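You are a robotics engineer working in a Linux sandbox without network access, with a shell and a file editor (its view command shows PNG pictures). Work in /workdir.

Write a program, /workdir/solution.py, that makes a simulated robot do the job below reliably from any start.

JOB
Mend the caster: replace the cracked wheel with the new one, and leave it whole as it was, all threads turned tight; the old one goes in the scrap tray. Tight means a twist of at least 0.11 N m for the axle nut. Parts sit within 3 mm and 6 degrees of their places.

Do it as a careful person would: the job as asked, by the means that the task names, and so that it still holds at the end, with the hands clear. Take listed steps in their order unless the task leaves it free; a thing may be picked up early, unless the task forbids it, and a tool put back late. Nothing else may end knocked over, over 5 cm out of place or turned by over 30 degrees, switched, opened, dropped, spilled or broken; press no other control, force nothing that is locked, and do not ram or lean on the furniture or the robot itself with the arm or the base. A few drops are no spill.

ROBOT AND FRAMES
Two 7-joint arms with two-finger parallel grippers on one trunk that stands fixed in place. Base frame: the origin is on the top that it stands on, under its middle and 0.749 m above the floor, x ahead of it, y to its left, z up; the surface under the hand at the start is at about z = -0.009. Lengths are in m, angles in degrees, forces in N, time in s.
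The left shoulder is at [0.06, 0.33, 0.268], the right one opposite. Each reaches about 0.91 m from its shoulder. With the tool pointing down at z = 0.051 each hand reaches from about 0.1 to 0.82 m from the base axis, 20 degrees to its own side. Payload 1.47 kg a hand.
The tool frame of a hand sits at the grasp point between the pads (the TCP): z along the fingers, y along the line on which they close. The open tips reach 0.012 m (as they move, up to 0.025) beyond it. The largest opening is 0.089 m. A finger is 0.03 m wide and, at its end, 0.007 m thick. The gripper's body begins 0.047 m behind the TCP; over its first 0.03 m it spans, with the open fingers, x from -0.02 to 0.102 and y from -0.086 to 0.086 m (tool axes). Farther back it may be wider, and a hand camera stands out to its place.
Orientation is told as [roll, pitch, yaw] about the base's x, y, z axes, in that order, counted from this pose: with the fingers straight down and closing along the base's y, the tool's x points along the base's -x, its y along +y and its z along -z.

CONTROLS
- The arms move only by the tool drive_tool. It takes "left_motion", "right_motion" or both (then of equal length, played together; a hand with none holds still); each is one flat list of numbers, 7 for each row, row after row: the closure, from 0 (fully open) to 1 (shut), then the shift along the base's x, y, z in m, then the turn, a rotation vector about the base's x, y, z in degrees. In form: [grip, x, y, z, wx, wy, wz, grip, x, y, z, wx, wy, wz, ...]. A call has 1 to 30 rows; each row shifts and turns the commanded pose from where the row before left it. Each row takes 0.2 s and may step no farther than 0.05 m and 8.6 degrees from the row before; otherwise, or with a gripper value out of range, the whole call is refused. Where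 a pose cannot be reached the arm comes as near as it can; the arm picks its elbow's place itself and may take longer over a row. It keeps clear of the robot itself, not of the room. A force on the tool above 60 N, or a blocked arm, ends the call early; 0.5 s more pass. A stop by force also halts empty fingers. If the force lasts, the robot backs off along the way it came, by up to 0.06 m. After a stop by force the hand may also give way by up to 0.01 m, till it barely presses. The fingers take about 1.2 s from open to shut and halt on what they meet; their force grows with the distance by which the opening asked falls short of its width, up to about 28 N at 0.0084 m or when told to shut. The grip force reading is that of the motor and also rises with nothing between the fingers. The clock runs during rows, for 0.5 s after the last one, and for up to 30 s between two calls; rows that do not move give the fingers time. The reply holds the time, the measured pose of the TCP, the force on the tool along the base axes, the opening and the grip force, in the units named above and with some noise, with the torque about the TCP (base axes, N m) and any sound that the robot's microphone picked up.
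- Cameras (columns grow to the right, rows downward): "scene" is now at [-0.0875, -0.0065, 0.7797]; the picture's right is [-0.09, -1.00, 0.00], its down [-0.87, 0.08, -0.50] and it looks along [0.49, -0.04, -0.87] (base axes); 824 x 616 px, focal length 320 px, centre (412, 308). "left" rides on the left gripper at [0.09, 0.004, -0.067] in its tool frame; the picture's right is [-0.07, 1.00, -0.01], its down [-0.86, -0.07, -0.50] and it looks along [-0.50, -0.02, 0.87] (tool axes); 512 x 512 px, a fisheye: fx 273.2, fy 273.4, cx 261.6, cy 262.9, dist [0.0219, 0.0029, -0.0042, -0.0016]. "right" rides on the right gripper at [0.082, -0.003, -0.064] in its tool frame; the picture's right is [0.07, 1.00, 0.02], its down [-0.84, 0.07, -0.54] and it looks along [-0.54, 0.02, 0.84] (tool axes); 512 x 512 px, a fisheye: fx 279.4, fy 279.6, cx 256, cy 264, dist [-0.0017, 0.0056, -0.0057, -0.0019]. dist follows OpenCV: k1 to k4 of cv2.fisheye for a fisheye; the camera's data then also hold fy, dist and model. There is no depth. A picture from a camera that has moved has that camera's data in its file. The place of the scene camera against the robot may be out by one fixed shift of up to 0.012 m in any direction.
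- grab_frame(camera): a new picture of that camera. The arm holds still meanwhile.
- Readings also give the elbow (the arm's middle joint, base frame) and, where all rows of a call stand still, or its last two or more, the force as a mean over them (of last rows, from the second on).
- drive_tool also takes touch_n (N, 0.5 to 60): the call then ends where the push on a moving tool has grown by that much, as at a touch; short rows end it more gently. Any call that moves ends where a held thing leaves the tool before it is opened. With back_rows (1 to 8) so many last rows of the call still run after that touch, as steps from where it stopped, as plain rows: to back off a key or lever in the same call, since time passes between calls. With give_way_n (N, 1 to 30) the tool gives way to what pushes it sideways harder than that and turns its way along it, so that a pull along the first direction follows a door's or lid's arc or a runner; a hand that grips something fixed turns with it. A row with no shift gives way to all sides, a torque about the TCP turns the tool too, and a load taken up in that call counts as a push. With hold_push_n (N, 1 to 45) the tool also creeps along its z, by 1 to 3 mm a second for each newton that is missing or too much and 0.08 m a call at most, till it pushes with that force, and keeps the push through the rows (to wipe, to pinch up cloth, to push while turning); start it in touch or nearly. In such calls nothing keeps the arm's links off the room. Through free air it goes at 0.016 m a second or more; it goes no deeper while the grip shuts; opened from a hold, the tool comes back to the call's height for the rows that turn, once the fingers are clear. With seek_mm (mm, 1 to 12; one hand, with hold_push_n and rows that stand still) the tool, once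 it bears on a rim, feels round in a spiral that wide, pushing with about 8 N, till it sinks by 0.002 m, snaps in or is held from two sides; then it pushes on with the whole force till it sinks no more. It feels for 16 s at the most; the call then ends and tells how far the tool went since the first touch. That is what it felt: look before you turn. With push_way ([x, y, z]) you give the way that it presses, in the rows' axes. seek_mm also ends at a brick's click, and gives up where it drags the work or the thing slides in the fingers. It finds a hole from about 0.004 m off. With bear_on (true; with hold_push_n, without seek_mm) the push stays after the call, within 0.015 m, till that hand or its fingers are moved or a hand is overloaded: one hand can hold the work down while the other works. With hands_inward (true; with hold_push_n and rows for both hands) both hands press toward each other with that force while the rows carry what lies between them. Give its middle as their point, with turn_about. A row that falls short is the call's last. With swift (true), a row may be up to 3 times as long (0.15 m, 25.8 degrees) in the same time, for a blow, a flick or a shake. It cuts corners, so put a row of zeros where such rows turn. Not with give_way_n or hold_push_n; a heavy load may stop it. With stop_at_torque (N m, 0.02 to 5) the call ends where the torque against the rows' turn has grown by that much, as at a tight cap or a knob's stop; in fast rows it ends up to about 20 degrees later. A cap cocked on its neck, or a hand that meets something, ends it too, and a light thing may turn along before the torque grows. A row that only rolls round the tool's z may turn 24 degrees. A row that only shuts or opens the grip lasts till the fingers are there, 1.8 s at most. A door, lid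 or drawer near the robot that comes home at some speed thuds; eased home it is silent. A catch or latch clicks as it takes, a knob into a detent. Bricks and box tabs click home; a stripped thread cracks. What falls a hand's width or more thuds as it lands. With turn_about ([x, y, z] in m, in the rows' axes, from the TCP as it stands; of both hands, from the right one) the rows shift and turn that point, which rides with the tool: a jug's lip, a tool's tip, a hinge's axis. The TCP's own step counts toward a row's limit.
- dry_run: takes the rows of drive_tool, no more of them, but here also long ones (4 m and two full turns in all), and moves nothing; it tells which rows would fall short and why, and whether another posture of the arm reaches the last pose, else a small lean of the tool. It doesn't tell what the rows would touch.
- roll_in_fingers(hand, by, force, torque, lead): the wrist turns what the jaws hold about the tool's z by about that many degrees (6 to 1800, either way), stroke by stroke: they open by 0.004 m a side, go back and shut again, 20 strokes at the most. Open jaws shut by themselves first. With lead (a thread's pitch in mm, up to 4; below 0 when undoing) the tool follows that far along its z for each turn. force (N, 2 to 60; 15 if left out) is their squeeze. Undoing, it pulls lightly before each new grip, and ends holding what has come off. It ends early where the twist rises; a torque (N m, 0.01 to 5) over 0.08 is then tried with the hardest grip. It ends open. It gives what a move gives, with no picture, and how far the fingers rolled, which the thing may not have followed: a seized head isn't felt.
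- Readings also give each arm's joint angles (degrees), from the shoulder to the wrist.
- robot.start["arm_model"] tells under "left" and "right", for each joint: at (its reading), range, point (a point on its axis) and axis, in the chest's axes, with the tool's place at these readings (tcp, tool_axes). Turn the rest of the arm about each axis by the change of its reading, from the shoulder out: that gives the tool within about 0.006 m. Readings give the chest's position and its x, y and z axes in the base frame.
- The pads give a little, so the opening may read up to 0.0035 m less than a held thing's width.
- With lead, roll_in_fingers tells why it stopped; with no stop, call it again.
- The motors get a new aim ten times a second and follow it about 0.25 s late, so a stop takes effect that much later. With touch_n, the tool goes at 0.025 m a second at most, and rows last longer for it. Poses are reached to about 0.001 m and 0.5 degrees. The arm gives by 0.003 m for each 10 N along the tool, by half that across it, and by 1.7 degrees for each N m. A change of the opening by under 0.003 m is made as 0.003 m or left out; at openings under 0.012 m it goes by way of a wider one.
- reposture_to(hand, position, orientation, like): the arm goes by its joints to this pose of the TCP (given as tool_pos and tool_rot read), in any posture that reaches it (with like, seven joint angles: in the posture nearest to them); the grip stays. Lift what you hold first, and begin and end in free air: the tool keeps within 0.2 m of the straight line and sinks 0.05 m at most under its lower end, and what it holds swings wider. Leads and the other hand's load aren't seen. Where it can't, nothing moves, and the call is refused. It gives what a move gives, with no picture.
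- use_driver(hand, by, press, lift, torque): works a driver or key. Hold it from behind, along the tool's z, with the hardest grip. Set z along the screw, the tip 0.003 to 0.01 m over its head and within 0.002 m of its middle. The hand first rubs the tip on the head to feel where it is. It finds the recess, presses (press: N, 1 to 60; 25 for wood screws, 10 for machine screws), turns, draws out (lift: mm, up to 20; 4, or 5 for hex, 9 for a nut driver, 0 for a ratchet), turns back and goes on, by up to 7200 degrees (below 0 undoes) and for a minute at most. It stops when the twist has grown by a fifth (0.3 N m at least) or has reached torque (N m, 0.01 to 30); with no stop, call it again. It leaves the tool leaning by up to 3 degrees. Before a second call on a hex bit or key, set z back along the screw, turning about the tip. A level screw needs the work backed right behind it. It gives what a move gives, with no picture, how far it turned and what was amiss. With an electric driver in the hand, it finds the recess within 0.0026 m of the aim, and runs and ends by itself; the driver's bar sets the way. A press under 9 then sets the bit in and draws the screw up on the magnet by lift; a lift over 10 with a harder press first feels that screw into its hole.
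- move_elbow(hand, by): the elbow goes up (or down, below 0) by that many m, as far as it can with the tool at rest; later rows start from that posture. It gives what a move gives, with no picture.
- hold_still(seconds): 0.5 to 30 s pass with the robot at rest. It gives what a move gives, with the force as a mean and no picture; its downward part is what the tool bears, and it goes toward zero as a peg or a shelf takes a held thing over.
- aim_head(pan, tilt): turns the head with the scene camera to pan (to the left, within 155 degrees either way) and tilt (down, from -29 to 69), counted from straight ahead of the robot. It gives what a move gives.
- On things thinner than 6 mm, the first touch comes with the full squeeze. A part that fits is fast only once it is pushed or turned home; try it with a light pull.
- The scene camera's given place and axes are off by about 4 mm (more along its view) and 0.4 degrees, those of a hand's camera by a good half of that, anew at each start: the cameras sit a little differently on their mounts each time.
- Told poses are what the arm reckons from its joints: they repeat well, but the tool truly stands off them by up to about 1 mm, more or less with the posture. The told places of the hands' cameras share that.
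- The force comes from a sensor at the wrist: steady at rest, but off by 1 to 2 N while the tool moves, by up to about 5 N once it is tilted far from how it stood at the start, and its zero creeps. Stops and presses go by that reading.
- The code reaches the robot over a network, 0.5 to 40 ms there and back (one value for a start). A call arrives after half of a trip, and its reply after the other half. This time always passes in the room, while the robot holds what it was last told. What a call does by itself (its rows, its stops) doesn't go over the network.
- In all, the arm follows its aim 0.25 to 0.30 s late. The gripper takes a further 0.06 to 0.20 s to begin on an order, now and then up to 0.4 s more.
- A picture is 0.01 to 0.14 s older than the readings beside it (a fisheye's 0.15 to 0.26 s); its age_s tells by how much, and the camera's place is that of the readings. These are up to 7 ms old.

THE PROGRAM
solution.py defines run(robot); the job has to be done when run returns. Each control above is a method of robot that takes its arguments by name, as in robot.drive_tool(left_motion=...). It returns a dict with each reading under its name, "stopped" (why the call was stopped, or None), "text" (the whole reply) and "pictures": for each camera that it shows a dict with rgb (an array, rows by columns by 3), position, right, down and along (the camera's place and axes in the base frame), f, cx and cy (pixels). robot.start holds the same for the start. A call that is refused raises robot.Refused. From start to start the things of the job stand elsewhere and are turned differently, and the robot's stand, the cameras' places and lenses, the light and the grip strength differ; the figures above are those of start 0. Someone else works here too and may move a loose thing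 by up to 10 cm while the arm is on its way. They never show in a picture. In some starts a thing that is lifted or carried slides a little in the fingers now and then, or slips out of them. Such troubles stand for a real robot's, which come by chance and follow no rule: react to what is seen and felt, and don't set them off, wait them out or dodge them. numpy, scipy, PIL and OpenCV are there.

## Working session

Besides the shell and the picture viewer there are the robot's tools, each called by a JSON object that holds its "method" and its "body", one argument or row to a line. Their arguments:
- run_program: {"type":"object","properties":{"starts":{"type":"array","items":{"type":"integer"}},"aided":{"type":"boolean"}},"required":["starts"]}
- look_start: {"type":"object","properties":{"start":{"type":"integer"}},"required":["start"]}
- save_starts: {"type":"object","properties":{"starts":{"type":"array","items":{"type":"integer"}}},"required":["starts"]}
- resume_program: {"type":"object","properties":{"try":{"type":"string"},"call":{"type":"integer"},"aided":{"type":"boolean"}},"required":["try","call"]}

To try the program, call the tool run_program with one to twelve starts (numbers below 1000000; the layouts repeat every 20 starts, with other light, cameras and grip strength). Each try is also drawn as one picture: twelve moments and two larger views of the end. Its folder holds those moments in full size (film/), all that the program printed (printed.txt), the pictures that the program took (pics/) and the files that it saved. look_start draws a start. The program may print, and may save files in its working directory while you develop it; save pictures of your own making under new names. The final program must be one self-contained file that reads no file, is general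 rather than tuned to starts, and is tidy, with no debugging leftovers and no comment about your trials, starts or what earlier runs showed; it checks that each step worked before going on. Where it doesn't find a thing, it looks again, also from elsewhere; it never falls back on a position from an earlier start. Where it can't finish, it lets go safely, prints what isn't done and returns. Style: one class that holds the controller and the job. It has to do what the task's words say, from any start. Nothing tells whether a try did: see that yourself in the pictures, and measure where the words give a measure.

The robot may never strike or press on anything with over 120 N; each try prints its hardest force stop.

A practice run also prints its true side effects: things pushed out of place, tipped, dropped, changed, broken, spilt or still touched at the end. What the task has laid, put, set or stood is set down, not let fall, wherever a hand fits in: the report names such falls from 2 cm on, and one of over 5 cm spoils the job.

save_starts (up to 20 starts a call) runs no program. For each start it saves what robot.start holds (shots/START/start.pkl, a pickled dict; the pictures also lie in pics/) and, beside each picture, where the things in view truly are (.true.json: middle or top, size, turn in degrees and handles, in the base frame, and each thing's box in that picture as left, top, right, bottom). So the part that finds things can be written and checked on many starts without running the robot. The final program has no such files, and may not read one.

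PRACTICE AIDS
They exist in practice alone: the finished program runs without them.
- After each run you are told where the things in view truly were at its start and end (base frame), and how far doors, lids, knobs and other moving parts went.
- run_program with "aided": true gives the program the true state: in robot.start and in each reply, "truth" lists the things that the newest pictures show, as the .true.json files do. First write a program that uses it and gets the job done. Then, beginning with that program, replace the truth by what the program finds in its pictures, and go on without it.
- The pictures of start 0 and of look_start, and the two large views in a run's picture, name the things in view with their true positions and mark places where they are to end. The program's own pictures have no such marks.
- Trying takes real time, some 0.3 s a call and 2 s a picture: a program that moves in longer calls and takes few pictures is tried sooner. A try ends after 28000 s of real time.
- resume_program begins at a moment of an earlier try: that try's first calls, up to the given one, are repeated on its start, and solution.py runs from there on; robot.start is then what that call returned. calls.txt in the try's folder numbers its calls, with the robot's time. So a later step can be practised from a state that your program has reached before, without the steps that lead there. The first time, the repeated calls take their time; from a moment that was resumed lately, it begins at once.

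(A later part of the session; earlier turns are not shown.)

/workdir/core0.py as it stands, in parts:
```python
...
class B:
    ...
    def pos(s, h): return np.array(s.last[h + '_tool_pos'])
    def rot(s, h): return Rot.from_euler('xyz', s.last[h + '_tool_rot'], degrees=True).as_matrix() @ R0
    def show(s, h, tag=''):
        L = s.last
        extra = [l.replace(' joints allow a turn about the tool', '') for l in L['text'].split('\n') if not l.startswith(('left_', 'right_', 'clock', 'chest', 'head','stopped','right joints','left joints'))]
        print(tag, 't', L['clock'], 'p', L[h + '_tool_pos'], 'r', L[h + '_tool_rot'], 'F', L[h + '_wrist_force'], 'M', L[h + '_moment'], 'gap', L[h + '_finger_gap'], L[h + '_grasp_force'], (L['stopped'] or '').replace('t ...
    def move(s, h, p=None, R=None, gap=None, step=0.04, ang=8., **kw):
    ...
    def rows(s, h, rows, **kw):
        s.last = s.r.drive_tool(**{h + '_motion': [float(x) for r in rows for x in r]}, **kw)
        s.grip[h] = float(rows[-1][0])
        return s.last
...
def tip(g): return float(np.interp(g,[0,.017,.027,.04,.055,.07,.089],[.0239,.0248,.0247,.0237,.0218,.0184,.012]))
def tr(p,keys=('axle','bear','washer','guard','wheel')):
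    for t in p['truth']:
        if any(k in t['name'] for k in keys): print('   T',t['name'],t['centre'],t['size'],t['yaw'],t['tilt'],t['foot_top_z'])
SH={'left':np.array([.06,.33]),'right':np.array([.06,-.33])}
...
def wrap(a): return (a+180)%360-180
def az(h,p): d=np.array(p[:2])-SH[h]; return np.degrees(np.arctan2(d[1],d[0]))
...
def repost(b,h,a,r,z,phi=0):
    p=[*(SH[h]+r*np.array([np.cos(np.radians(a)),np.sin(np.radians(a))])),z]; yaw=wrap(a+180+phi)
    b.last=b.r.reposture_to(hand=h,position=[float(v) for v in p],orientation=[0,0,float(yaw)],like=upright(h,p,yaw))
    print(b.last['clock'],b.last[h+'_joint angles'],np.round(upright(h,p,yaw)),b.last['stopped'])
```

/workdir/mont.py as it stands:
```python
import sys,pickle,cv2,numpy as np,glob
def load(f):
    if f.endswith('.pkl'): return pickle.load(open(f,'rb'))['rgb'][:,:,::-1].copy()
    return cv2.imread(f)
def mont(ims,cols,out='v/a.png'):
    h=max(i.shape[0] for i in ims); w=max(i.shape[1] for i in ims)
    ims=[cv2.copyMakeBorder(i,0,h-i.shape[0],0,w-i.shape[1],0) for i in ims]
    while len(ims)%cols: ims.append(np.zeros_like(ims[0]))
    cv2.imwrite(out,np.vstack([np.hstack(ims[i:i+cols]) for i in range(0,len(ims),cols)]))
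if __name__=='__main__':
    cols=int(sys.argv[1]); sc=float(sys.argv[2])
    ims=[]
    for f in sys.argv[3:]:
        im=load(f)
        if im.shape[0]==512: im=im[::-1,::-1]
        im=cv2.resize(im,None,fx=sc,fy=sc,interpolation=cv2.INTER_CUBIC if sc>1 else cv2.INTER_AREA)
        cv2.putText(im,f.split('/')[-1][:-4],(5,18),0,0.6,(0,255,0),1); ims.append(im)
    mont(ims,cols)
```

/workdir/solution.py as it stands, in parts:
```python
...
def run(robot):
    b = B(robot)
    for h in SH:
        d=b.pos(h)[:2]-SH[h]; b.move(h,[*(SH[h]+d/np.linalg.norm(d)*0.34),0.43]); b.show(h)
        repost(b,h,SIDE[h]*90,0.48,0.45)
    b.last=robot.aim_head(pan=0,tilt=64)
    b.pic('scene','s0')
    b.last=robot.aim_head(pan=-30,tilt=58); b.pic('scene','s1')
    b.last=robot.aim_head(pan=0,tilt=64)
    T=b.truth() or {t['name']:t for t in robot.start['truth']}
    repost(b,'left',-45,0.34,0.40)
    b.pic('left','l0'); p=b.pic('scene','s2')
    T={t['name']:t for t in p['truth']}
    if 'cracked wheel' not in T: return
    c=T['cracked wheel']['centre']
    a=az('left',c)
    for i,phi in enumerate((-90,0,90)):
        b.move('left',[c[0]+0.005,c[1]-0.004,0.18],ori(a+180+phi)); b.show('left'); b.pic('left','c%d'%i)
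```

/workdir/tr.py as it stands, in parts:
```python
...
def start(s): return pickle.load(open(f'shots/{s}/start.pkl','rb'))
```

```bash
cd /workdir && python3 mont.py 2 0.9 runs/008_start3/{s0,s1}.pkl runs/008_start5/s2.pkl runs/008_start3/c1.pkl
```

```text
(no output)
```

View /workdir/v/a.png

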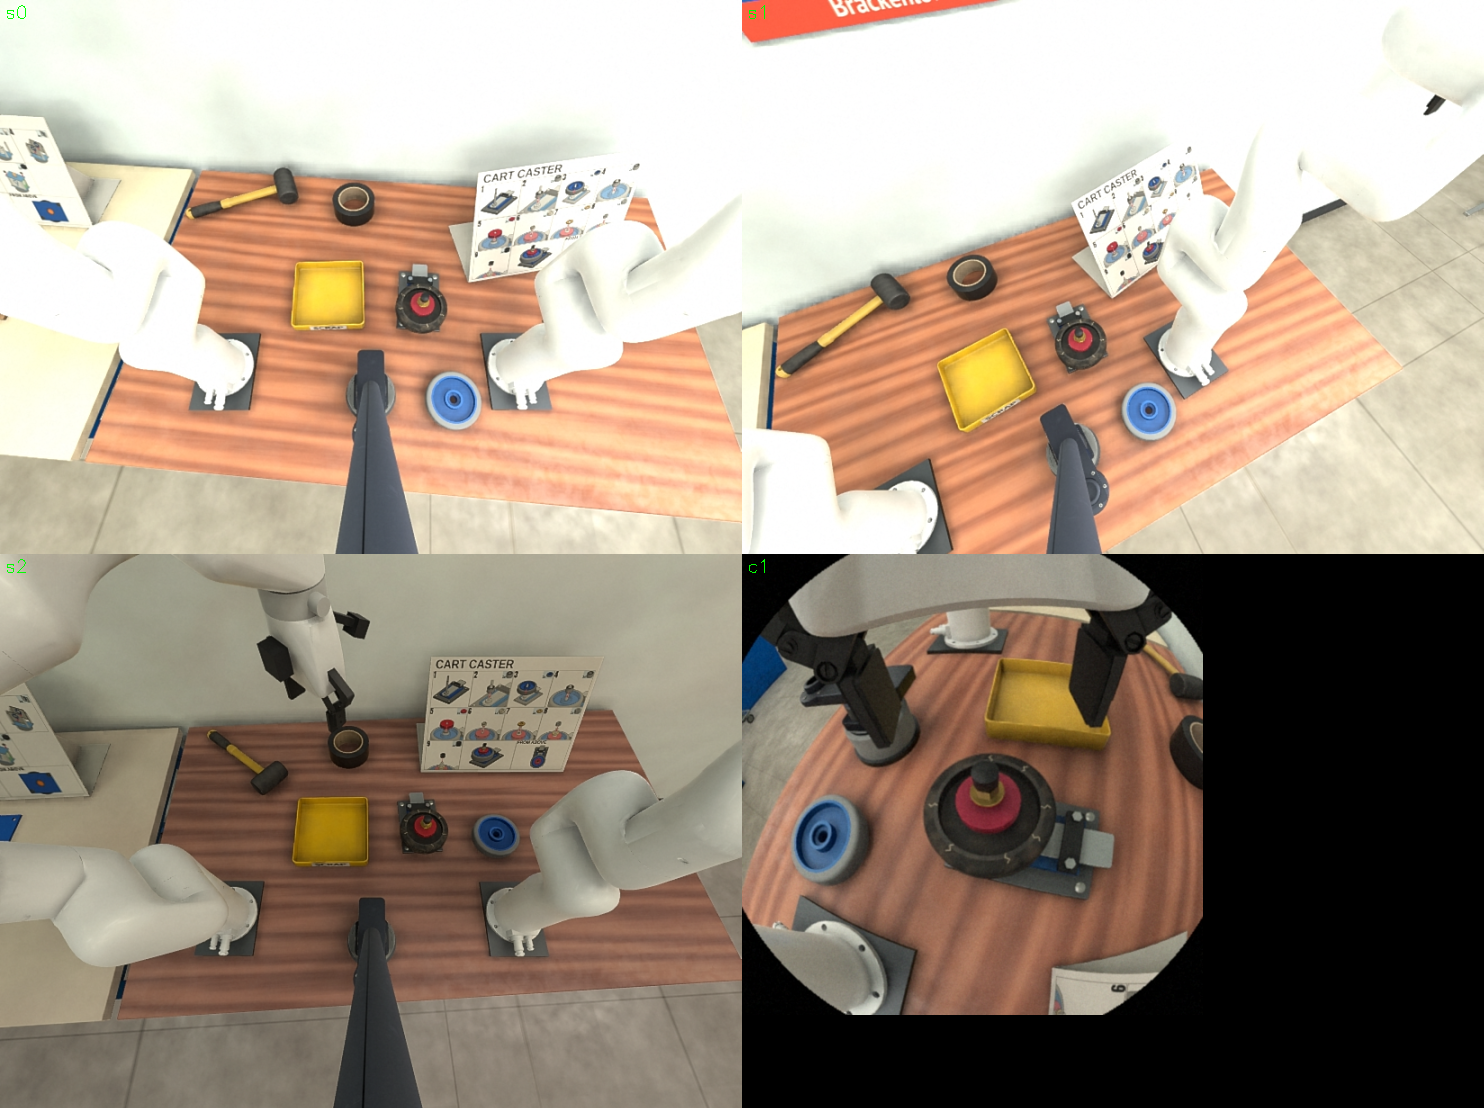

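```bash
cd /workdir && cat > aided.py <<'E'
import sys
class Lost(Exception): pass
def run(robot):
    out=sys.stdout; sys.stdout=open('log.txt','w',buffering=1)
    try: job(robot); msg='done'
    except Lost as e: msg='lost %s'%e
    sys.stdout=out; print(msg)
def job(robot):
    b = B(robot); h='left'
    for hh in SH:
        d=b.pos(hh)[:2]-SH[hh]; b.move(hh,[*(SH[hh]+d/np.linalg.norm(d)*0.34),0.43])
    repost(b,'right',-120,0.48,0.45); repost(b,'left',-20,0.36,0.45)
    b.last=robot.aim_head(pan=0,tilt=64)
    p=b.pic('scene','s0'); T={t['name']:t for t in p['truth']}
    C=np.array(T['cracked wheel']['centre'][:2]); zt=T['caster leaflet']['foot_top_z'][0]; k=T['cracked wheel']['size'][0]/0.12
    TEST=abs(C[0]-0.264)<.001 and abs(C[1]+.085)<.001 or abs(C[0]-0.307)<.001
    def clear(q):
        d=[np.linalg.norm(q)-.09,np.linalg.norm(q-SH['right'])-.12,np.linalg.norm(q-C-[.07,0])-.06,0.5-q[0]]
        for n,t in T.items():
            if 'centre' not in t: continue
            a=np.radians(t['yaw']); v=q-t['centre'][:2]; v=np.abs([v@[np.cos(a),np.sin(a)],v@[-np.sin(a),np.cos(a)]])-np.array(t['size'][:2])/2
            d.append(np.linalg.norm(np.maximum(v,0))-(.06 if 'leaf' in n else 0.02 if 'cracked' in n else 0))
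        return min(d)
    cand=[np.array([x,y]) for x in np.arange(0.0,.5,.01) for y in np.arange(-.3,.55,.01) if .28<np.hypot(x-.06,y-.33)<.62]
    cand=sorted([q for q in cand if clear(q)>.05],key=lambda q:np.linalg.norm(q-C)); spots=[]
    for q in cand:
        if all(np.linalg.norm(q-s)>(.075 if i==0 else .055) for i,s in enumerate(spots)): spots.append(q)
    spots=dict(zip(['guard','cap','nut','washer','spacer','bearing'],spots)); print(spots)
    n=[0]
    def pic(name,keys=None,cam='left'):
        n[0]+=1; p=b.pic(cam,'%02d_%s'%(n[0],name)); print('pic',n[0],name); tr(p,keys or [name.split('_')[0]]); return p
    def chk():
        s=b.last['stopped'] or ''
        if 'out of reach' in b.last['text'] or (s and 'as much as' not in s):
            b.show(h,'TROUBLE'); ks=('axle','bear','k washer','guard','wheel')
            pic('trouble',ks); b.last=robot.hold_still(seconds=3); b.show(h); b.move(h,b.pos(h)+[0,0,.08]); pic('trouble',ks); b.move(h,b.pos(h)+[0,0,.08]); pic('trouble',ks); pic('trouble',ks,'scene'); raise Lost(s)
    def go(xy=None,z=None,yaw=None,step=.035,**kw):
        p=b.pos(h); q=p.copy()
        if xy is not None: q[:2]=xy
        if z is not None: q[2]=z
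        w=np.zeros(3)
        if yaw is not None:
            r=b.last[h+'_tool_rot']; phi0=b.last[h+'_joint angles'][6]; da=az(h,q)-az(h,p)
            w[2]=wrap(phi0+yaw-r[2]-da)-phi0+da
        m=int(max(1,np.ceil(np.linalg.norm(q-p)/step),np.ceil(abs(w[2])/8)))
        row=[b.grip[h],*((q-p)/m),*(w/m)]
        while m>0:
            b.rows(h,[row]*min(m,30),**kw); m-=30; chk()
            if b.last['stopped']: return True
        return False
    def settle(xy,tol=.0004):
        for i in range(8):
            e=xy-b.pos(h)[:2]
            if np.linalg.norm(e)<tol: break
            b.rows(h,[[b.grip[h],*(e*.7),0,0,0,0]])
        print('  settle',i,np.round(e*1000,1))
    def gap(g): b.move(h,gap=g)
    Y0=az(h,C)+180; HI=zt+.165
    gap(.04); go(C,HI+.01,Y0+90); pic('cap_over')
    A=C.copy()
    for y in (Y0+90,Y0):
        go(A,zt+.111*k+tip(.019),y); gap(0); b.show(h,'capgrip'); u=b.rot(h)[:2,1]; A=A+u*(u@(b.pos(h)[:2]-A)); gap(.04)
    print('axis',A)
    #        dia, foot, grip height above the foot
    P=dict(cap=(.0192,.108,.002),nut=(.0185,.096,.001),washer=(.026,.0913,.0005),spacer=(.0175,.0825,.001),guard=(.054,.0705,.002),bearing=(.026,.0635,.0085),wheel=(.0375,.039,.022))
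    held={}; where={}
    def yawat(q):
        return Y0 if q[0]>.2 else az(h,q)+180+60
    def insert(name,test=False):
        d,f,g=P[name]; off=held[name]
        go(A,ztop+off+.004,Y0); settle(A); pic(name+'_over')
        if test:
            for o in (.0006,.001,.0014,.0018,.0024,.003,.004):
                u=b.rot(h)[:2,1]; settle(A+u*o,.00025)
                s=go(z=ztop+off-.007,step=.001,touch_n=3); b.show(h,'  TEST %s %.1f depth %.1f'%(name,o*1000,(ztop+off-b.pos(h)[2])*1000))
                go(z=ztop+off+.004,step=.003)
                if s: break
            settle(A)
        s=go(z=ztop+off-.006,step=.001,touch_n=3); b.show(h,'enter '+name)
        if s:
            b.rows(h,[[1,0,0,0,0,0,0]]*5,hold_push_n=6,seek_mm=4); b.show(h,'SEEK'); pic(name+'_seek')
        s=go(z=zt+f*k+off-.003,step=.0015,touch_n=4); b.show(h,'seat %s above by %.1f'%(name,(b.pos(h)[2]-off-zt-f*k)*1000))
    for name in ['cap','nut','washer','spacer','guard','bearing','wheel']:
        d,f,g=P[name]
        gap(d*k+.016); go(A,HI,Y0); go(A,zt+f*k+g+tip(d*k),step=.015); settle(A); pic(name+'_on'); gap(0); b.show(h,'grip '+name)
        held[name]=b.pos(h)[2]-zt-f*k
        if name=='nut':
            for i in range(3):
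                b.last=robot.roll_in_fingers(hand=h,by=-1800,lead=-1.5,force=25); b.show(h,'roll')
                if b.last['stopped']: break
            b.grip[h]=1; pic('nut_off')
            gap(.03); pic('nut_free'); go(A,zt+.104*k+.001+tip(.017),Y0); settle(A); p=pic('nut_free')
            gap(0); b.show(h,'regrip'); pic('nut_regrip'); held[name]=.001+tip(.017)
        go(z=b.pos(h)[2]+.012,step=.003); go(z=max(HI,zt+.13+held[name]),step=.008); b.show(h,'up'); pic(name+'_held')
        if name=='wheel':
            p=pic('tray',cam='scene'); t={t['name']:t for t in p['truth']}.get('scrap tray',T['scrap tray']); q=np.array(t['centre'][:2]); zf=zt+.004
        else: q=spots[name]; zf=zt
        go(q,None,yawat(q),step=.025); pic(name+'_carried'); go(q,zf+held[name]+.008,step=.025)
        go(z=zf+held[name]-.004,step=.001,touch_n=2); b.show(h,'down %.1f'%((b.pos(h)[2]-zf-held[name])*1000)); where[name]=b.pos(h)
        gap(d*k+.016); go(z=zf+.055+(.03 if name=='wheel' else 0)); pic(name+'_down'); go(z=HI)
        if name=='cap':
            gap(0); go(A,HI,Y0); go(z=zt+.1175*k+.03); go(z=zt+.1175*k+.018,step=.001,touch_n=2); ztop=b.pos(h)[2]-tip(0); print('ztop',ztop,(ztop-zt)/k); go(z=HI)
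    def find(name,cam):
        p=pic(name.replace(' ','')+'_find',[name],cam); t=[t for t in p['truth'] if name in t['name'] and 'rest' not in t['name'] and t['foot_top_z'][0]<zt+.02]
        return (np.array(t[0]['centre'][:2]),t[0]['yaw']) if t else (None,None)
    W,_=find('new wheel','scene')
    if W is None: W=np.array(T['new wheel']['centre'][:2])
    for it in range(3):
        p0=b.pos(h); yw=None
        for phi in (0,30,-30,60,90,-60,120,150,-90,168,-120,-150):
            dy=az(h,W)-az(h,p0)+phi-b.last[h+'_joint angles'][6]
            r=robot.dry_run(left_motion=[float(v) for v in (.4,*(W-p0[:2]),0,0,0,dy,.4,0,0,zt+.04-p0[2],0,0,0)])['text']; print(phi,r[:150])
            if 'every' in r: yw=az(h,W)+180+phi; break
        if yw is None: raise Lost('wheel out of reach')
        go(W,None,yw); W2,_=find('new wheel','left')
        if W2 is None or np.linalg.norm(W2-W)<.004: break
        W=W2
    go(W,zt+.08); find('new wheel','left')
    go(W,zt+.022*k+tip(.0375),step=.004,touch_n=4); settle(W); gap(0); b.show(h,'new wheel'); held['wheel']=b.pos(h)[2]-zt; pic('wheel_grip')
    go(z=zt+.13+held['wheel'],step=.02); pic('wheel_held'); go(A,None,Y0,step=.025)
    for name in ['wheel','bearing','guard','spacer','washer','nut','cap']:
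        d,f,g=P[name]
        if name!='wheel':
            q=where[name][:2]; gap(d*k+.016); go(q,HI,yawat(q)); find(name,'left'); go(q,zt+.055); q2,ty=find(name,'left'); y=yawat(q)
            if q2 is not None and np.linalg.norm(q2-q)>.003: print('MOVED',q,q2); q=q2; go(z=HI); go(q); go(z=zt+.055)
            if name=='nut' and ty is not None: y+=(ty+30-y+30)%60-30
            go(q,where[name][2]+.004,y,step=.01); settle(q); go(z=where[name][2]+.0003,step=.001,touch_n=2); gap(0); b.show(h,'pick '+name); held[name]=b.pos(h)[2]-zt
            go(z=zt+.13+held[name],step=.025); pic(name+'_held'); go(A,None,Y0,step=.025)
        if name=='cap':
            go(A,ztop+held[name]+.004); settle(A); pic('cap_over')
            for i in range(22):
                b.rows(h,[[1,0,0,-.001,0,0,0]]); b.show(h,'cap above %.1f'%((b.pos(h)[2]-held[name]-zt-f*k)*1000))
                if b.last[h+'_wrist_force'][2]>20: break
        else: insert(name,TEST)
        if name=='nut':
            for i in range(3):
                b.last=robot.roll_in_fingers(hand=h,by=1800,lead=1.5,force=25,torque=.18); b.show(h,'roll'); pic('nut_roll')
                if b.last['stopped']: break
            gap(0); b.show(h,'check')
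            for i in range(6):
                b.rows(h,[[1,0,0,0,0,0,-1.5]]); b.show(h,'twist')
                if abs(b.last[h+'_moment'][2])>.22: break
        gap(d*k+.016); pic(name+'_back'); go(z=HI); pic(name+'_back2')
E
cat core0.py aided.py > solution.py
```

```text
(no output)
```

{"method": "run_program", "body": {
  "starts": [0,1,3,10,11,12,13,14,15,17,18,19],
  "aided": true
}}

```text
start 0: the program crashed; ended at 11 s after 6 calls; force stops 0; side effects: none; picture: runs/009_start0/film.png
truly, at the start (base frame, m): new wheel middle [0.055, -0.145, 0.006], turned 89.0 degrees; thread guard middle [0.264, -0.085, 0.068], turned -86.0 degrees; thick washer middle [0.264, -0.085, 0.085], turned -86.0 degrees; axle nut middle [0.264, -0.085, 0.093], turned -86.0 degrees; axle cap middle [0.264, -0.085, 0.108], turned -86.0 degrees; cracked wheel middle [0.264, -0.085, 0.046], turned -86.0 degrees; scrap top [0.272, 0.121, -0.005], turned -87.0 degrees; caster leaflet middle [0.511, -0.347, 0.123], turned -80.0 degrees; washer rest middle [0.253, -0.396, -0.002], turned -27.0 degrees; scrap tray middle [0.272, 0.121, 0.009], turned -87.0 degrees; duct tape middle [0.558, 0.083, 0.014], turned -82.0 degrees
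truly, at the end (base frame, m): new wheel middle [0.055, -0.145, 0.006], turned 89.0 degrees; thread guard middle [0.264, -0.085, 0.068], turned -86.0 degrees; thick washer middle [0.264, -0.085, 0.085], turned -86.0 degrees; axle nut middle [0.264, -0.085, 0.093], turned -86.0 degrees; axle cap middle [0.264, -0.085, 0.108], turned -86.0 degrees; cracked wheel middle [0.264, -0.085, 0.046], turned -86.0 degrees; scrap top [0.272, 0.121, -0.005], turned -87.0 degrees
Traceback (most recent call last):
  File "solution.py", line 63, in run
    try: job(robot); msg='done'
         ~~~^^^^^^^
  File "solution.py", line 73, in job
    C=np.array(T['cracked wheel']['centre'][:2]); zt=T['caster leaflet']['foot_top_z'][0]; k=T['cracked wheel']['size'][0]/0.12
                                                     ~^^^^^^^^^^^^^^^^^^
KeyError: 'caster leaflet'

start 1: the program crashed; ended at 12 s after 6 calls; force stops 0; side effects: none; picture: runs/009_start1/film.png
truly, at the start (base frame, m): new wheel middle [0.224, -0.172, 0.015], turned 164.0 degrees; thread guard middle [0.307, -0.015, 0.077], turned -94.0 degrees; thick washer middle [0.307, -0.015, 0.094], turned -94.0 degrees; axle nut middle [0.307, -0.015, 0.102], turned -94.0 degrees; axle cap middle [0.307, -0.015, 0.117], turned -94.0 degrees; cracked wheel middle [0.307, -0.015, 0.055], turned -94.0 degrees; scrap top [0.339, 0.185, 0.004], turned -94.0 degrees; scrap tray middle [0.339, 0.185, 0.018], turned -94.0 degrees; duct tape middle [0.631, 0.178, 0.023], turned -81.0 degrees; rubber mallet middle [0.616, 0.437, 0.027], turned -63.0 degrees; caster leaflet middle [0.522, -0.348, 0.129], turned -107.0 degrees
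truly, at the end (base frame, m): new wheel middle [0.224, -0.172, 0.015], turned 164.0 degrees; thread guard middle [0.307, -0.015, 0.077], turned -94.0 degrees; thick washer middle [0.307, -0.015, 0.094], turned -94.0 degrees; axle nut middle [0.307, -0.015, 0.102], turned -94.0 degrees; axle cap middle [0.307, -0.015, 0.117], turned -94.0 degrees; cracked wheel middle [0.307, -0.015, 0.055], turned -94.0 degrees; scrap top [0.339, 0.185, 0.004], turned -94.0 degrees; scrap tray middle [0.339, 0.185, 0.018], turned -94.0 degrees
Traceback (most recent call last):
  File "solution.py", line 63, in run
    try: job(robot); msg='done'
         ~~~^^^^^^^
  File "solution.py", line 73, in job
    C=np.array(T['cracked wheel']['centre'][:2]); zt=T['caster leaflet']['foot_top_z'][0]; k=T['cracked wheel']['size'][0]/0.12
                                                     ~^^^^^^^^^^^^^^^^^^
KeyError: 'caster leaflet'

start 3: the program crashed; ended at 11 s after 6 calls; force stops 0; side effects: none; picture: runs/009_start3/film.png
truly, at the start (base frame, m): new wheel middle [-0.011, -0.178, 0.005], turned -75.0 degrees; thread guard middle [0.188, -0.118, 0.066], turned -95.0 degrees; thick washer middle [0.188, -0.118, 0.083], turned -95.0 degrees; axle nut middle [0.188, -0.118, 0.091], turned -95.0 degrees; axle cap middle [0.188, -0.118, 0.105], turned -95.0 degrees; cracked wheel middle [0.188, -0.118, 0.045], turned -95.0 degrees; scrap top [0.237, 0.103, -0.006], turned -88.0 degrees; duct tape middle [0.514, 0.047, 0.015], turned -123.0 degrees; scrap tray middle [0.237, 0.103, 0.008], turned -88.0 degrees; caster leaflet middle [0.402, -0.433, 0.115], turned -80.0 degrees; rubber mallet middle [0.538, 0.37, 0.019], turned -72.0 degrees
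truly, at the end (base frame, m): new wheel middle [-0.011, -0.178, 0.005], turned -75.0 degrees; thread guard middle [0.188, -0.118, 0.066], turned -95.0 degrees; thick washer middle [0.188, -0.118, 0.083], turned -95.0 degrees; axle nut middle [0.188, -0.118, 0.091], turned -95.0 degrees; axle cap middle [0.188, -0.118, 0.105], turned -95.0 degrees; cracked wheel middle [0.188, -0.118, 0.045], turned -95.0 degrees; scrap top [0.237, 0.103, -0.006], turned -88.0 degrees
Traceback (most recent call last):
  File "solution.py", line 63, in run
    try: job(robot); msg='done'
         ~~~^^^^^^^
  File "solution.py", line 73, in job
    C=np.array(T['cracked wheel']['centre'][:2]); zt=T['caster leaflet']['foot_top_z'][0]; k=T['cracked wheel']['size'][0]/0.12
                                                     ~^^^^^^^^^^^^^^^^^^
KeyError: 'caster leaflet'

start 10: the program crashed; ended at 12 s after 6 calls; force stops 0; side effects: none; picture: runs/009_start10/film.png
truly, at the start (base frame, m): new wheel middle [0.163, -0.093, 0.005], turned 121.0 degrees; thread guard middle [0.278, -0.026, 0.066], turned -93.0 degrees; axle spacer middle [0.278, -0.026, 0.075], turned -93.0 degrees; thick washer middle [0.278, -0.026, 0.082], turned -93.0 degrees; axle nut middle [0.278, -0.026, 0.09], turned -93.0 degrees; axle cap middle [0.278, -0.026, 0.104], turned -93.0 degrees; cracked wheel middle [0.278, -0.026, 0.044], turned -93.0 degrees; scrap top [0.315, 0.183, -0.005], turned -101.0 degrees; scrap tray middle [0.315, 0.183, 0.009], turned -101.0 degrees; caster leaflet middle [0.468, -0.296, 0.119], turned -101.0 degrees; duct tape middle [0.612, 0.119, 0.014], turned -124.0 degrees; rubber mallet middle [0.611, 0.403, 0.019], turned -85.0 degrees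; washer rest middle [0.237, -0.385, -0.002], turned -86.0 degrees
truly, at the end (base frame, m): new wheel middle [0.163, -0.093, 0.005], turned 121.0 degrees; thread guard middle [0.278, -0.026, 0.066], turned -93.0 degrees; axle spacer middle [0.278, -0.026, 0.075], turned -93.0 degrees; thick washer middle [0.278, -0.026, 0.082], turned -93.0 degrees; axle nut middle [0.278, -0.026, 0.09], turned -93.0 degrees; axle cap middle [0.278, -0.026, 0.104], turned -93.0 degrees; cracked wheel middle [0.278, -0.026, 0.044], turned -93.0 degrees; scrap top [0.315, 0.183, -0.005], turned -101.0 degrees
Traceback (most recent call last):
  File "solution.py", line 63, in run
    try: job(robot); msg='done'
         ~~~^^^^^^^
  File "solution.py", line 73, in job
    C=np.array(T['cracked wheel']['centre'][:2]); zt=T['caster leaflet']['foot_top_z'][0]; k=T['cracked wheel']['size'][0]/0.12
                                                     ~^^^^^^^^^^^^^^^^^^
KeyError: 'caster leaflet'

start 11: the program crashed; ended at 11 s after 6 calls; force stops 0; side effects: none; picture: runs/009_start11/film.png
truly, at the start (base frame, m): new wheel middle [0.291, -0.126, 0.013], turned -83.0 degrees; thread guard middle [0.245, 0.031, 0.072], turned -85.0 degrees; axle spacer middle [0.245, 0.031, 0.082], turned -85.0 degrees; thick washer middle [0.245, 0.031, 0.088], turned -85.0 degrees; axle nut middle [0.245, 0.031, 0.096], turned -85.0 degrees; axle cap middle [0.245, 0.031, 0.111], turned -85.0 degrees; cracked wheel middle [0.245, 0.031, 0.051], turned -85.0 degrees; scrap top [0.244, 0.234, 0.002], turned -86.0 degrees; caster leaflet middle [0.483, -0.181, 0.124], turned -87.0 degrees; rubber mallet middle [0.545, 0.559, 0.027], turned -81.0 degrees;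 duct tape middle [0.543, 0.203, 0.024], turned -29.0 degrees
truly, at the end (base frame, m): new wheel middle [0.291, -0.126, 0.013], turned -83.0 degrees; thread guard middle [0.245, 0.031, 0.072], turned -85.0 degrees; axle spacer middle [0.245, 0.031, 0.082], turned -85.0 degrees; thick washer middle [0.245, 0.031, 0.088], turned -85.0 degrees; axle nut middle [0.245, 0.031, 0.096], turned -85.0 degrees; axle cap middle [0.245, 0.031, 0.111], turned -85.0 degrees; cracked wheel middle [0.245, 0.031, 0.051], turned -85.0 degrees; scrap top [0.244, 0.234, 0.002], turned -86.0 degrees
Traceback (most recent call last):
  File "solution.py", line 63, in run
    try: job(robot); msg='done'
         ~~~^^^^^^^
  File "solution.py", line 73, in job
    C=np.array(T['cracked wheel']['centre'][:2]); zt=T['caster leaflet']['foot_top_z'][0]; k=T['cracked wheel']['size'][0]/0.12
                                                     ~^^^^^^^^^^^^^^^^^^
KeyError: 'caster leaflet'

start 12: the program crashed; ended at 12 s after 6 calls; force stops 0; side effects: none; picture: runs/009_start12/film.png
truly, at the start (base frame, m): 
truly, at the end (base frame, m): new wheel middle [0.209, -0.223, 0.009], turned 61.0 degrees; thread guard middle [0.286, -0.032, 0.071], turned -85.0 degrees; thick washer middle [0.286, -0.032, 0.087], turned -85.0 degrees; axle nut middle [0.286, -0.032, 0.095], turned -85.0 degrees; axle cap middle [0.286, -0.032, 0.11], turned -85.0 degrees; cracked wheel middle [0.286, -0.032, 0.048], turned -85.0 degrees; scrap top [0.298, 0.19, -0.003], turned -84.0 degrees
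Traceback (most recent call last):
  File "solution.py", line 63, in run
    try: job(robot); msg='done'
         ~~~^^^^^^^
  File "solution.py", line 73, in job
    C=np.array(T['cracked wheel']['centre'][:2]); zt=T['caster leaflet']['foot_top_z'][0]; k=T['cracked wheel']['size'][0]/0.12
                                                     ~^^^^^^^^^^^^^^^^^^
KeyError: 'caster leaflet'

start 13: the program crashed; ended at 12 s after 6 calls; force stops 0; side effects: none; picture: runs/009_start13/film.png
truly, at the start (base frame, m): new wheel middle [0.25, -0.356, 0.008], turned -143.0 degrees; thread guard middle [0.232, -0.17, 0.07], turned -90.0 degrees; thick washer middle [0.232, -0.17, 0.087], turned -90.0 degrees; axle nut middle [0.232, -0.17, 0.095], turned -90.0 degrees; axle cap middle [0.232, -0.17, 0.111], turned -90.0 degrees; cracked wheel middle [0.232, -0.17, 0.048], turned -90.0 degrees; scrap top [0.25, 0.06, -0.004], turned -93.0 degrees; caster leaflet middle [0.482, -0.402, 0.127], turned -88.0 degrees; duct tape middle [0.557, -0.019, 0.016], turned -40.0 degrees; rubber mallet middle [0.541, 0.261, 0.02], turned -109.0 degrees; scrap tray middle [0.25, 0.06, 0.01], turned -93.0 degrees; washer rest middle [0.194, -0.552, 0.0], turned -146.0 degrees
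truly, at the end (base frame, m): new wheel middle [0.25, -0.356, 0.008], turned -143.0 degrees; thread guard middle [0.232, -0.17, 0.07], turned -90.0 degrees; thick washer middle [0.232, -0.17, 0.087], turned -90.0 degrees; axle nut middle [0.232, -0.17, 0.095], turned -90.0 degrees; axle cap middle [0.232, -0.17, 0.111], turned -90.0 degrees; cracked wheel middle [0.232, -0.17, 0.048], turned -90.0 degrees; scrap top [0.25, 0.06, -0.004], turned -93.0 degrees; rubber mallet middle [0.541, 0.261, 0.02], turned -109.0 degrees
Traceback (most recent call last):
  File "solution.py", line 63, in run
    try: job(robot); msg='done'
         ~~~^^^^^^^
  File "solution.py", line 73, in job
    C=np.array(T['cracked wheel']['centre'][:2]); zt=T['caster leaflet']['foot_top_z'][0]; k=T['cracked wheel']['size'][0]/0.12
                                                     ~^^^^^^^^^^^^^^^^^^
KeyError: 'caster leaflet'

start 14: the program crashed; ended at 11 s after 6 calls; force stops 0; side effects: none; picture: runs/009_start14/film.png
truly, at the start (base frame, m): new wheel middle [0.28, -0.157, 0.006], turned 173.0 degrees; thread guard middle [0.302, -0.02, 0.07], turned -87.0 degrees; thick washer middle [0.302, -0.02, 0.087], turned -87.0 degrees; axle nut middle [0.302, -0.02, 0.095], turned -87.0 degrees; axle cap middle [0.302, -0.02, 0.11], turned -87.0 degrees; cracked wheel middle [0.302, -0.02, 0.047], turned -87.0 degrees; scrap top [0.318, 0.207, -0.005], turned -86.0 degrees; caster leaflet middle [0.579, -0.172, 0.131], turned -94.0 degrees; scrap tray middle [0.318, 0.207, 0.009], turned -86.0 degrees; duct tape middle [0.601, 0.199, 0.013], turned -42.0 degrees; washer rest middle [0.352, -0.36, -0.001], turned -70.0 degrees; rubber mallet middle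 [0.565, 0.494, 0.019], turned -50.0 degrees
truly, at the end (base frame, m): new wheel middle [0.28, -0.157, 0.006], turned 173.0 degrees; thread guard middle [0.302, -0.02, 0.07], turned -87.0 degrees; thick washer middle [0.302, -0.02, 0.087], turned -87.0 degrees; axle nut middle [0.302, -0.02, 0.095], turned -87.0 degrees; axle cap middle [0.302, -0.02, 0.11], turned -87.0 degrees; cracked wheel middle [0.302, -0.02, 0.047], turned -87.0 degrees; scrap top [0.318, 0.207, -0.005], turned -86.0 degrees
Traceback (most recent call last):
  File "solution.py", line 63, in run
    try: job(robot); msg='done'
         ~~~^^^^^^^
  File "solution.py", line 73, in job
    C=np.array(T['cracked wheel']['centre'][:2]); zt=T['caster leaflet']['foot_top_z'][0]; k=T['cracked wheel']['size'][0]/0.12
                                                     ~^^^^^^^^^^^^^^^^^^
KeyError: 'caster leaflet'

start 15: the program crashed; ended at 10 s after 6 calls; force stops 0; side effects: none; picture: runs/009_start15/film.png
truly, at the start (base frame, m): new wheel middle [0.214, -0.35, 0.009], turned -155.0 degrees; thread guard middle [0.242, -0.185, 0.07], turned -90.0 degrees; axle spacer middle [0.242, -0.185, 0.08], turned -90.0 degrees; thick washer middle [0.242, -0.185, 0.087], turned -90.0 degrees; axle nut middle [0.242, -0.185, 0.095], turned -90.0 degrees; axle cap middle [0.242, -0.185, 0.11], turned -90.0 degrees; cracked wheel middle [0.242, -0.185, 0.048], turned -90.0 degrees; scrap top [0.262, 0.028, -0.003], turned -94.0 degrees; caster leaflet middle [0.511, -0.369, 0.131], turned -81.0 degrees; washer rest middle [0.272, -0.567, 0.001], turned -55.0 degrees; scrap tray middle [0.262, 0.028, 0.011], turned -94.0 degrees
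truly, at the end (base frame, m): new wheel middle [0.214, -0.35, 0.009], turned -155.0 degrees; thread guard middle [0.242, -0.185, 0.07], turned -90.0 degrees; thick washer middle [0.242, -0.185, 0.087], turned -90.0 degrees; axle cap middle [0.242, -0.185, 0.11], turned -90.0 degrees; cracked wheel middle [0.242, -0.185, 0.048], turned -90.0 degrees; scrap top [0.262, 0.028, -0.003], turned -94.0 degrees
Traceback (most recent call last):
  File "solution.py", line 63, in run
    try: job(robot); msg='done'
         ~~~^^^^^^^
  File "solution.py", line 73, in job
    C=np.array(T['cracked wheel']['centre'][:2]); zt=T['caster leaflet']['foot_top_z'][0]; k=T['cracked wheel']['size'][0]/0.12
                                                     ~^^^^^^^^^^^^^^^^^^
KeyError: 'caster leaflet'

start 17: the program crashed; ended at 11 s after 6 calls; force stops 0; side effects: none; picture: runs/009_start17/film.png
truly, at the start (base frame, m): new wheel middle [0.236, -0.355, 0.007], turned 5.0 degrees; thread guard middle [0.224, -0.191, 0.069], turned -96.0 degrees; axle spacer middle [0.224, -0.191, 0.079], turned -96.0 degrees; thick washer middle [0.224, -0.191, 0.085], turned -96.0 degrees; axle nut middle [0.224, -0.191, 0.093], turned -96.0 degrees; axle cap middle [0.224, -0.191, 0.108], turned -96.0 degrees; cracked wheel middle [0.224, -0.191, 0.047], turned -96.0 degrees; scrap top [0.272, 0.032, -0.004], turned -89.0 degrees; caster leaflet middle [0.49, -0.481, 0.129], turned -97.0 degrees; scrap tray middle [0.272, 0.032, 0.009], turned -89.0 degrees; duct tape middle [0.597, -0.024, 0.016], turned -76.0 degrees; rubber mallet middle [0.6, 0.204, 0.019], turned -86.0 degrees; washer rest middle [0.128, -0.486, -0.001], turned -91.0 degrees
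truly, at the end (base frame, m): new wheel middle [0.236, -0.355, 0.007], turned 5.0 degrees; thread guard middle [0.224, -0.191, 0.069], turned -96.0 degrees; thick washer middle [0.224, -0.191, 0.085], turned -96.0 degrees; axle nut middle [0.224, -0.191, 0.093], turned -96.0 degrees; axle cap middle [0.224, -0.191, 0.108], turned -96.0 degrees; cracked wheel middle [0.224, -0.191, 0.047], turned -96.0 degrees; scrap top [0.272, 0.032, -0.004], turned -89.0 degrees
Traceback (most recent call last):
  File "solution.py", line 63, in run
    try: job(robot); msg='done'
         ~~~^^^^^^^
  File "solution.py", line 73, in job
    C=np.array(T['cracked wheel']['centre'][:2]); zt=T['caster leaflet']['foot_top_z'][0]; k=T['cracked wheel']['size'][0]/0.12
                                                     ~^^^^^^^^^^^^^^^^^^
KeyError: 'caster leaflet'

start 18: the program crashed; ended at 11 s after 6 calls; force stops 0; side effects: none; picture: runs/009_start18/film.png
truly, at the start (base frame, m): new wheel middle [0.236, -0.302, 0.009], turned -49.0 degrees; thread guard middle [0.264, -0.105, 0.069], turned -94.0 degrees; thick washer middle [0.264, -0.105, 0.085], turned -94.0 degrees; axle nut middle [0.264, -0.105, 0.093], turned -94.0 degrees; axle cap middle [0.264, -0.105, 0.107], turned -94.0 degrees; cracked wheel middle [0.264, -0.105, 0.048], turned -94.0 degrees; scrap top [0.304, 0.126, -0.002], turned -94.0 degrees; caster leaflet middle [0.494, -0.38, 0.122], turned -108.0 degrees; scrap tray middle [0.304, 0.126, 0.011], turned -94.0 degrees; washer rest middle [0.238, -0.487, 0.002], turned -88.0 degrees
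truly, at the end (base frame, m): new wheel middle [0.236, -0.302, 0.009], turned -49.0 degrees; thread guard middle [0.264, -0.105, 0.069], turned -94.0 degrees; thick washer middle [0.264, -0.105, 0.085], turned -94.0 degrees; axle cap middle [0.264, -0.105, 0.107], turned -94.0 degrees; cracked wheel middle [0.264, -0.105, 0.048], turned -94.0 degrees; scrap top [0.304, 0.126, -0.002], turned -94.0 degrees
Traceback (most recent call last):
  File "solution.py", line 63, in run
    try: job(robot); msg='done'
         ~~~^^^^^^^
  File "solution.py", line 73, in job
    C=np.array(T['cracked wheel']['centre'][:2]); zt=T['caster leaflet']['foot_top_z'][0]; k=T['cracked wheel']['size'][0]/0.12
                                                     ~^^^^^^^^^^^^^^^^^^
KeyError: 'caster leaflet'

start 19: the program crashed; ended at 12 s after 6 calls; force stops 0; side effects: none; picture: runs/009_start19/film.png
truly, at the start (base frame, m): new wheel middle [0.326, 0.212, 0.008], turned -8.0 degrees; thread guard middle [0.292, -0.021, 0.069], turned -92.0 degrees; thick washer middle [0.292, -0.021, 0.085], turned -92.0 degrees; axle nut middle [0.292, -0.021, 0.093], turned -92.0 degrees; axle cap middle [0.292, -0.021, 0.107], turned -92.0 degrees; cracked wheel middle [0.292, -0.021, 0.047], turned -92.0 degrees; scrap top [0.341, -0.183, -0.003], turned -78.0 degrees; duct tape middle [0.575, 0.165, 0.018], turned -86.0 degrees; caster leaflet middle [0.577, -0.206, 0.128], turned -86.0 degrees; scrap tray middle [0.341, -0.183, 0.01], turned -78.0 degrees; washer rest middle [0.246, -0.377, 0.001], turned -106.0 degrees; rubber mallet middle [0.645, 0.412, 0.02], turned -83.0 degrees
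truly, at the end (base frame, m): new wheel middle [0.326, 0.212, 0.008], turned -8.0 degrees; thread guard middle [0.292, -0.021, 0.069], turned -92.0 degrees; thick washer middle [0.292, -0.021, 0.085], turned -92.0 degrees; axle nut middle [0.292, -0.021, 0.093], turned -92.0 degrees; axle cap middle [0.292, -0.021, 0.107], turned -92.0 degrees; cracked wheel middle [0.292, -0.021, 0.047], turned -92.0 degrees; scrap top [0.341, -0.183, -0.003], turned -78.0 degrees
Traceback (most recent call last):
  File "solution.py", line 63, in run
    try: job(robot); msg='done'
         ~~~^^^^^^^
  File "solution.py", line 73, in job
    C=np.array(T['cracked wheel']['centre'][:2]); zt=T['caster leaflet']['foot_top_z'][0]; k=T['cracked wheel']['size'][0]/0.12
                                                     ~^^^^^^^^^^^^^^^^^^
KeyError: 'caster leaflet'
```

```bash
cd /workdir && python3 - <<'E'
s=open('aided.py').read()
s=s.replace("T={t['name']:t for t in p['truth']}\n","T={t['name']:t for t in list(robot.start.get('truth') or [])+p['truth']}\n    T['scrap tray']=dict(T['scrap'],centre=T['scrap']['top'])\n")
s=s.replace("zt=T['caster leaflet']['foot_top_z'][0]","zt=T['new wheel']['foot_top_z'][0]")
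s=s.replace("""t={t['name']:t for t in p['truth']}.get('scrap tray',T['scrap tray']); q=np.array(t['centre'][:2])""","""t={t['name']:t for t in p['truth']}.get('scrap',T['scrap']); q=np.array(t['top'][:2])""")
open('aided.py','w').write(s)
E
cat core0.py aided.py > solution.py; python3 -m py_compile solution.py
```

```text
(no output)
```

{"method": "run_program", "body": {
  "starts": [0,3,15],
  "aided": true
}}

```text
start 0: the program ran to its end; ended at 929 s after 601 calls; force stops 0; side effects: the hand isn't clear of cw cap; picture: runs/010_start0/film.png
truly, at the start (base frame, m): new wheel middle [0.055, -0.145, 0.006], turned 89.0 degrees; thread guard middle [0.264, -0.085, 0.068], turned -86.0 degrees; thick washer middle [0.264, -0.085, 0.085], turned -86.0 degrees; axle nut middle [0.264, -0.085, 0.093], turned -86.0 degrees; axle cap middle [0.264, -0.085, 0.108], turned -86.0 degrees; cracked wheel middle [0.264, -0.085, 0.046], turned -86.0 degrees; scrap top [0.272, 0.121, -0.005], turned -87.0 degrees; caster leaflet middle [0.511, -0.347, 0.123], turned -80.0 degrees; washer rest middle [0.253, -0.396, -0.002], turned -27.0 degrees; scrap tray middle [0.272, 0.121, 0.009], turned -87.0 degrees; duct tape middle [0.558, 0.083, 0.014], turned -82.0 degrees
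truly, at the end (base frame, m): new wheel middle [0.264, -0.086, 0.046], turned 114.0 degrees; thread guard middle [0.264, -0.086, 0.068], turned -88.0 degrees; thick washer middle [0.264, -0.085, 0.085], turned -86.0 degrees; axle nut middle [0.264, -0.085, 0.093], turned -26.0 degrees; axle cap middle [0.264, -0.085, 0.108], turned -87.0 degrees; cracked wheel middle [0.273, 0.121, 0.01], turned -86.0 degrees; scrap top [0.272, 0.121, -0.005], turned -87.0 degrees; scrap tray middle [0.272, 0.121, 0.009], turned -87.0 degrees; washer rest middle [0.253, -0.396, -0.002], turned -27.0 degrees; caster leaflet middle [0.511, -0.347, 0.123], turned -80.0 degrees; duct tape middle [0.558, 0.083, 0.014], turned -82.0 degrees
done

start 3: the program ran to its end; ended at 391 s after 186 calls; force stops 0; side effects: cw wheel is still touched; picture: runs/010_start3/film.png
truly, at the start (base frame, m): new wheel middle [-0.011, -0.178, 0.005], turned -75.0 degrees; thread guard middle [0.188, -0.118, 0.066], turned -95.0 degrees; thick washer middle [0.188, -0.118, 0.083], turned -95.0 degrees; axle nut middle [0.188, -0.118, 0.091], turned -95.0 degrees; axle cap middle [0.188, -0.118, 0.105], turned -95.0 degrees; cracked wheel middle [0.188, -0.118, 0.045], turned -95.0 degrees; scrap top [0.237, 0.103, -0.006], turned -88.0 degrees; duct tape middle [0.514, 0.047, 0.015], turned -123.0 degrees; scrap tray middle [0.237, 0.103, 0.008], turned -88.0 degrees; caster leaflet middle [0.402, -0.433, 0.115], turned -80.0 degrees; rubber mallet middle [0.538, 0.37, 0.019], turned -72.0 degrees
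truly, at the end (base frame, m): new wheel middle [0.048, -0.16, 0.137], turned -59.0 degrees; thread guard middle [0.329, -0.03, -0.004], turned -94.0 degrees; axle spacer middle [0.44, -0.11, -0.005], turned -95.0 degrees; thick washer middle [0.38, 0.029, -0.008], turned -95.0 degrees; axle nut middle [0.4, -0.071, -0.005], turned 46.0 degrees; axle cap middle [0.371, -0.12, -0.002], turned -97.0 degrees; cracked wheel middle [0.237, 0.103, 0.01], turned -95.0 degrees; scrap top [0.237, 0.103, -0.006], turned -88.0 degrees; scrap tray middle [0.237, 0.103, 0.008], turned -88.0 degrees; washer rest middle [0.173, -0.493, -0.002], turned -150.0 degrees
lost

start 15: the program ran to its end; ended at 365 s after 184 calls; force stops 0; side effects: none; picture: runs/010_start15/film.png
truly, at the start (base frame, m): new wheel middle [0.214, -0.35, 0.009], turned -155.0 degrees; thread guard middle [0.242, -0.185, 0.07], turned -90.0 degrees; axle spacer middle [0.242, -0.185, 0.08], turned -90.0 degrees; thick washer middle [0.242, -0.185, 0.087], turned -90.0 degrees; axle nut middle [0.242, -0.185, 0.095], turned -90.0 degrees; axle cap middle [0.242, -0.185, 0.11], turned -90.0 degrees; cracked wheel middle [0.242, -0.185, 0.048], turned -90.0 degrees; scrap top [0.262, 0.028, -0.003], turned -94.0 degrees; caster leaflet middle [0.511, -0.369, 0.131], turned -81.0 degrees; washer rest middle [0.272, -0.567, 0.001], turned -55.0 degrees; scrap tray middle [0.262, 0.028, 0.011], turned -94.0 degrees
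truly, at the end (base frame, m): wheel bearing middle [0.241, -0.185, 0.032], turned -90.0 degrees; new wheel middle [0.214, -0.35, 0.009], turned -155.0 degrees; wheel bearing middle [0.41, 0.13, 0.001], turned -90.0 degrees; thread guard middle [0.11, -0.161, -0.001], turned -43.0 degrees; axle spacer middle [0.41, 0.07, -0.002], turned -89.0 degrees; thick washer middle [0.41, 0.01, -0.004], turned -90.0 degrees; axle nut middle [0.03, -0.161, -0.001], turned 95.0 degrees; axle cap middle [0.4, -0.05, 0.001], turned -91.0 degrees; cracked wheel middle [0.262, 0.028, 0.013], turned -89.0 degrees; scrap top [0.262, 0.028, -0.003], turned -94.0 degrees; scrap tray middle [0.262, 0.028, 0.011], turned -94.0 degrees; duct tape middle [0.566, 0.038, 0.017], turned -122.0 degrees; rubber mallet middle [0.528, 0.318, 0.021], turned -85.0 degrees
lost wheel out of reach
```

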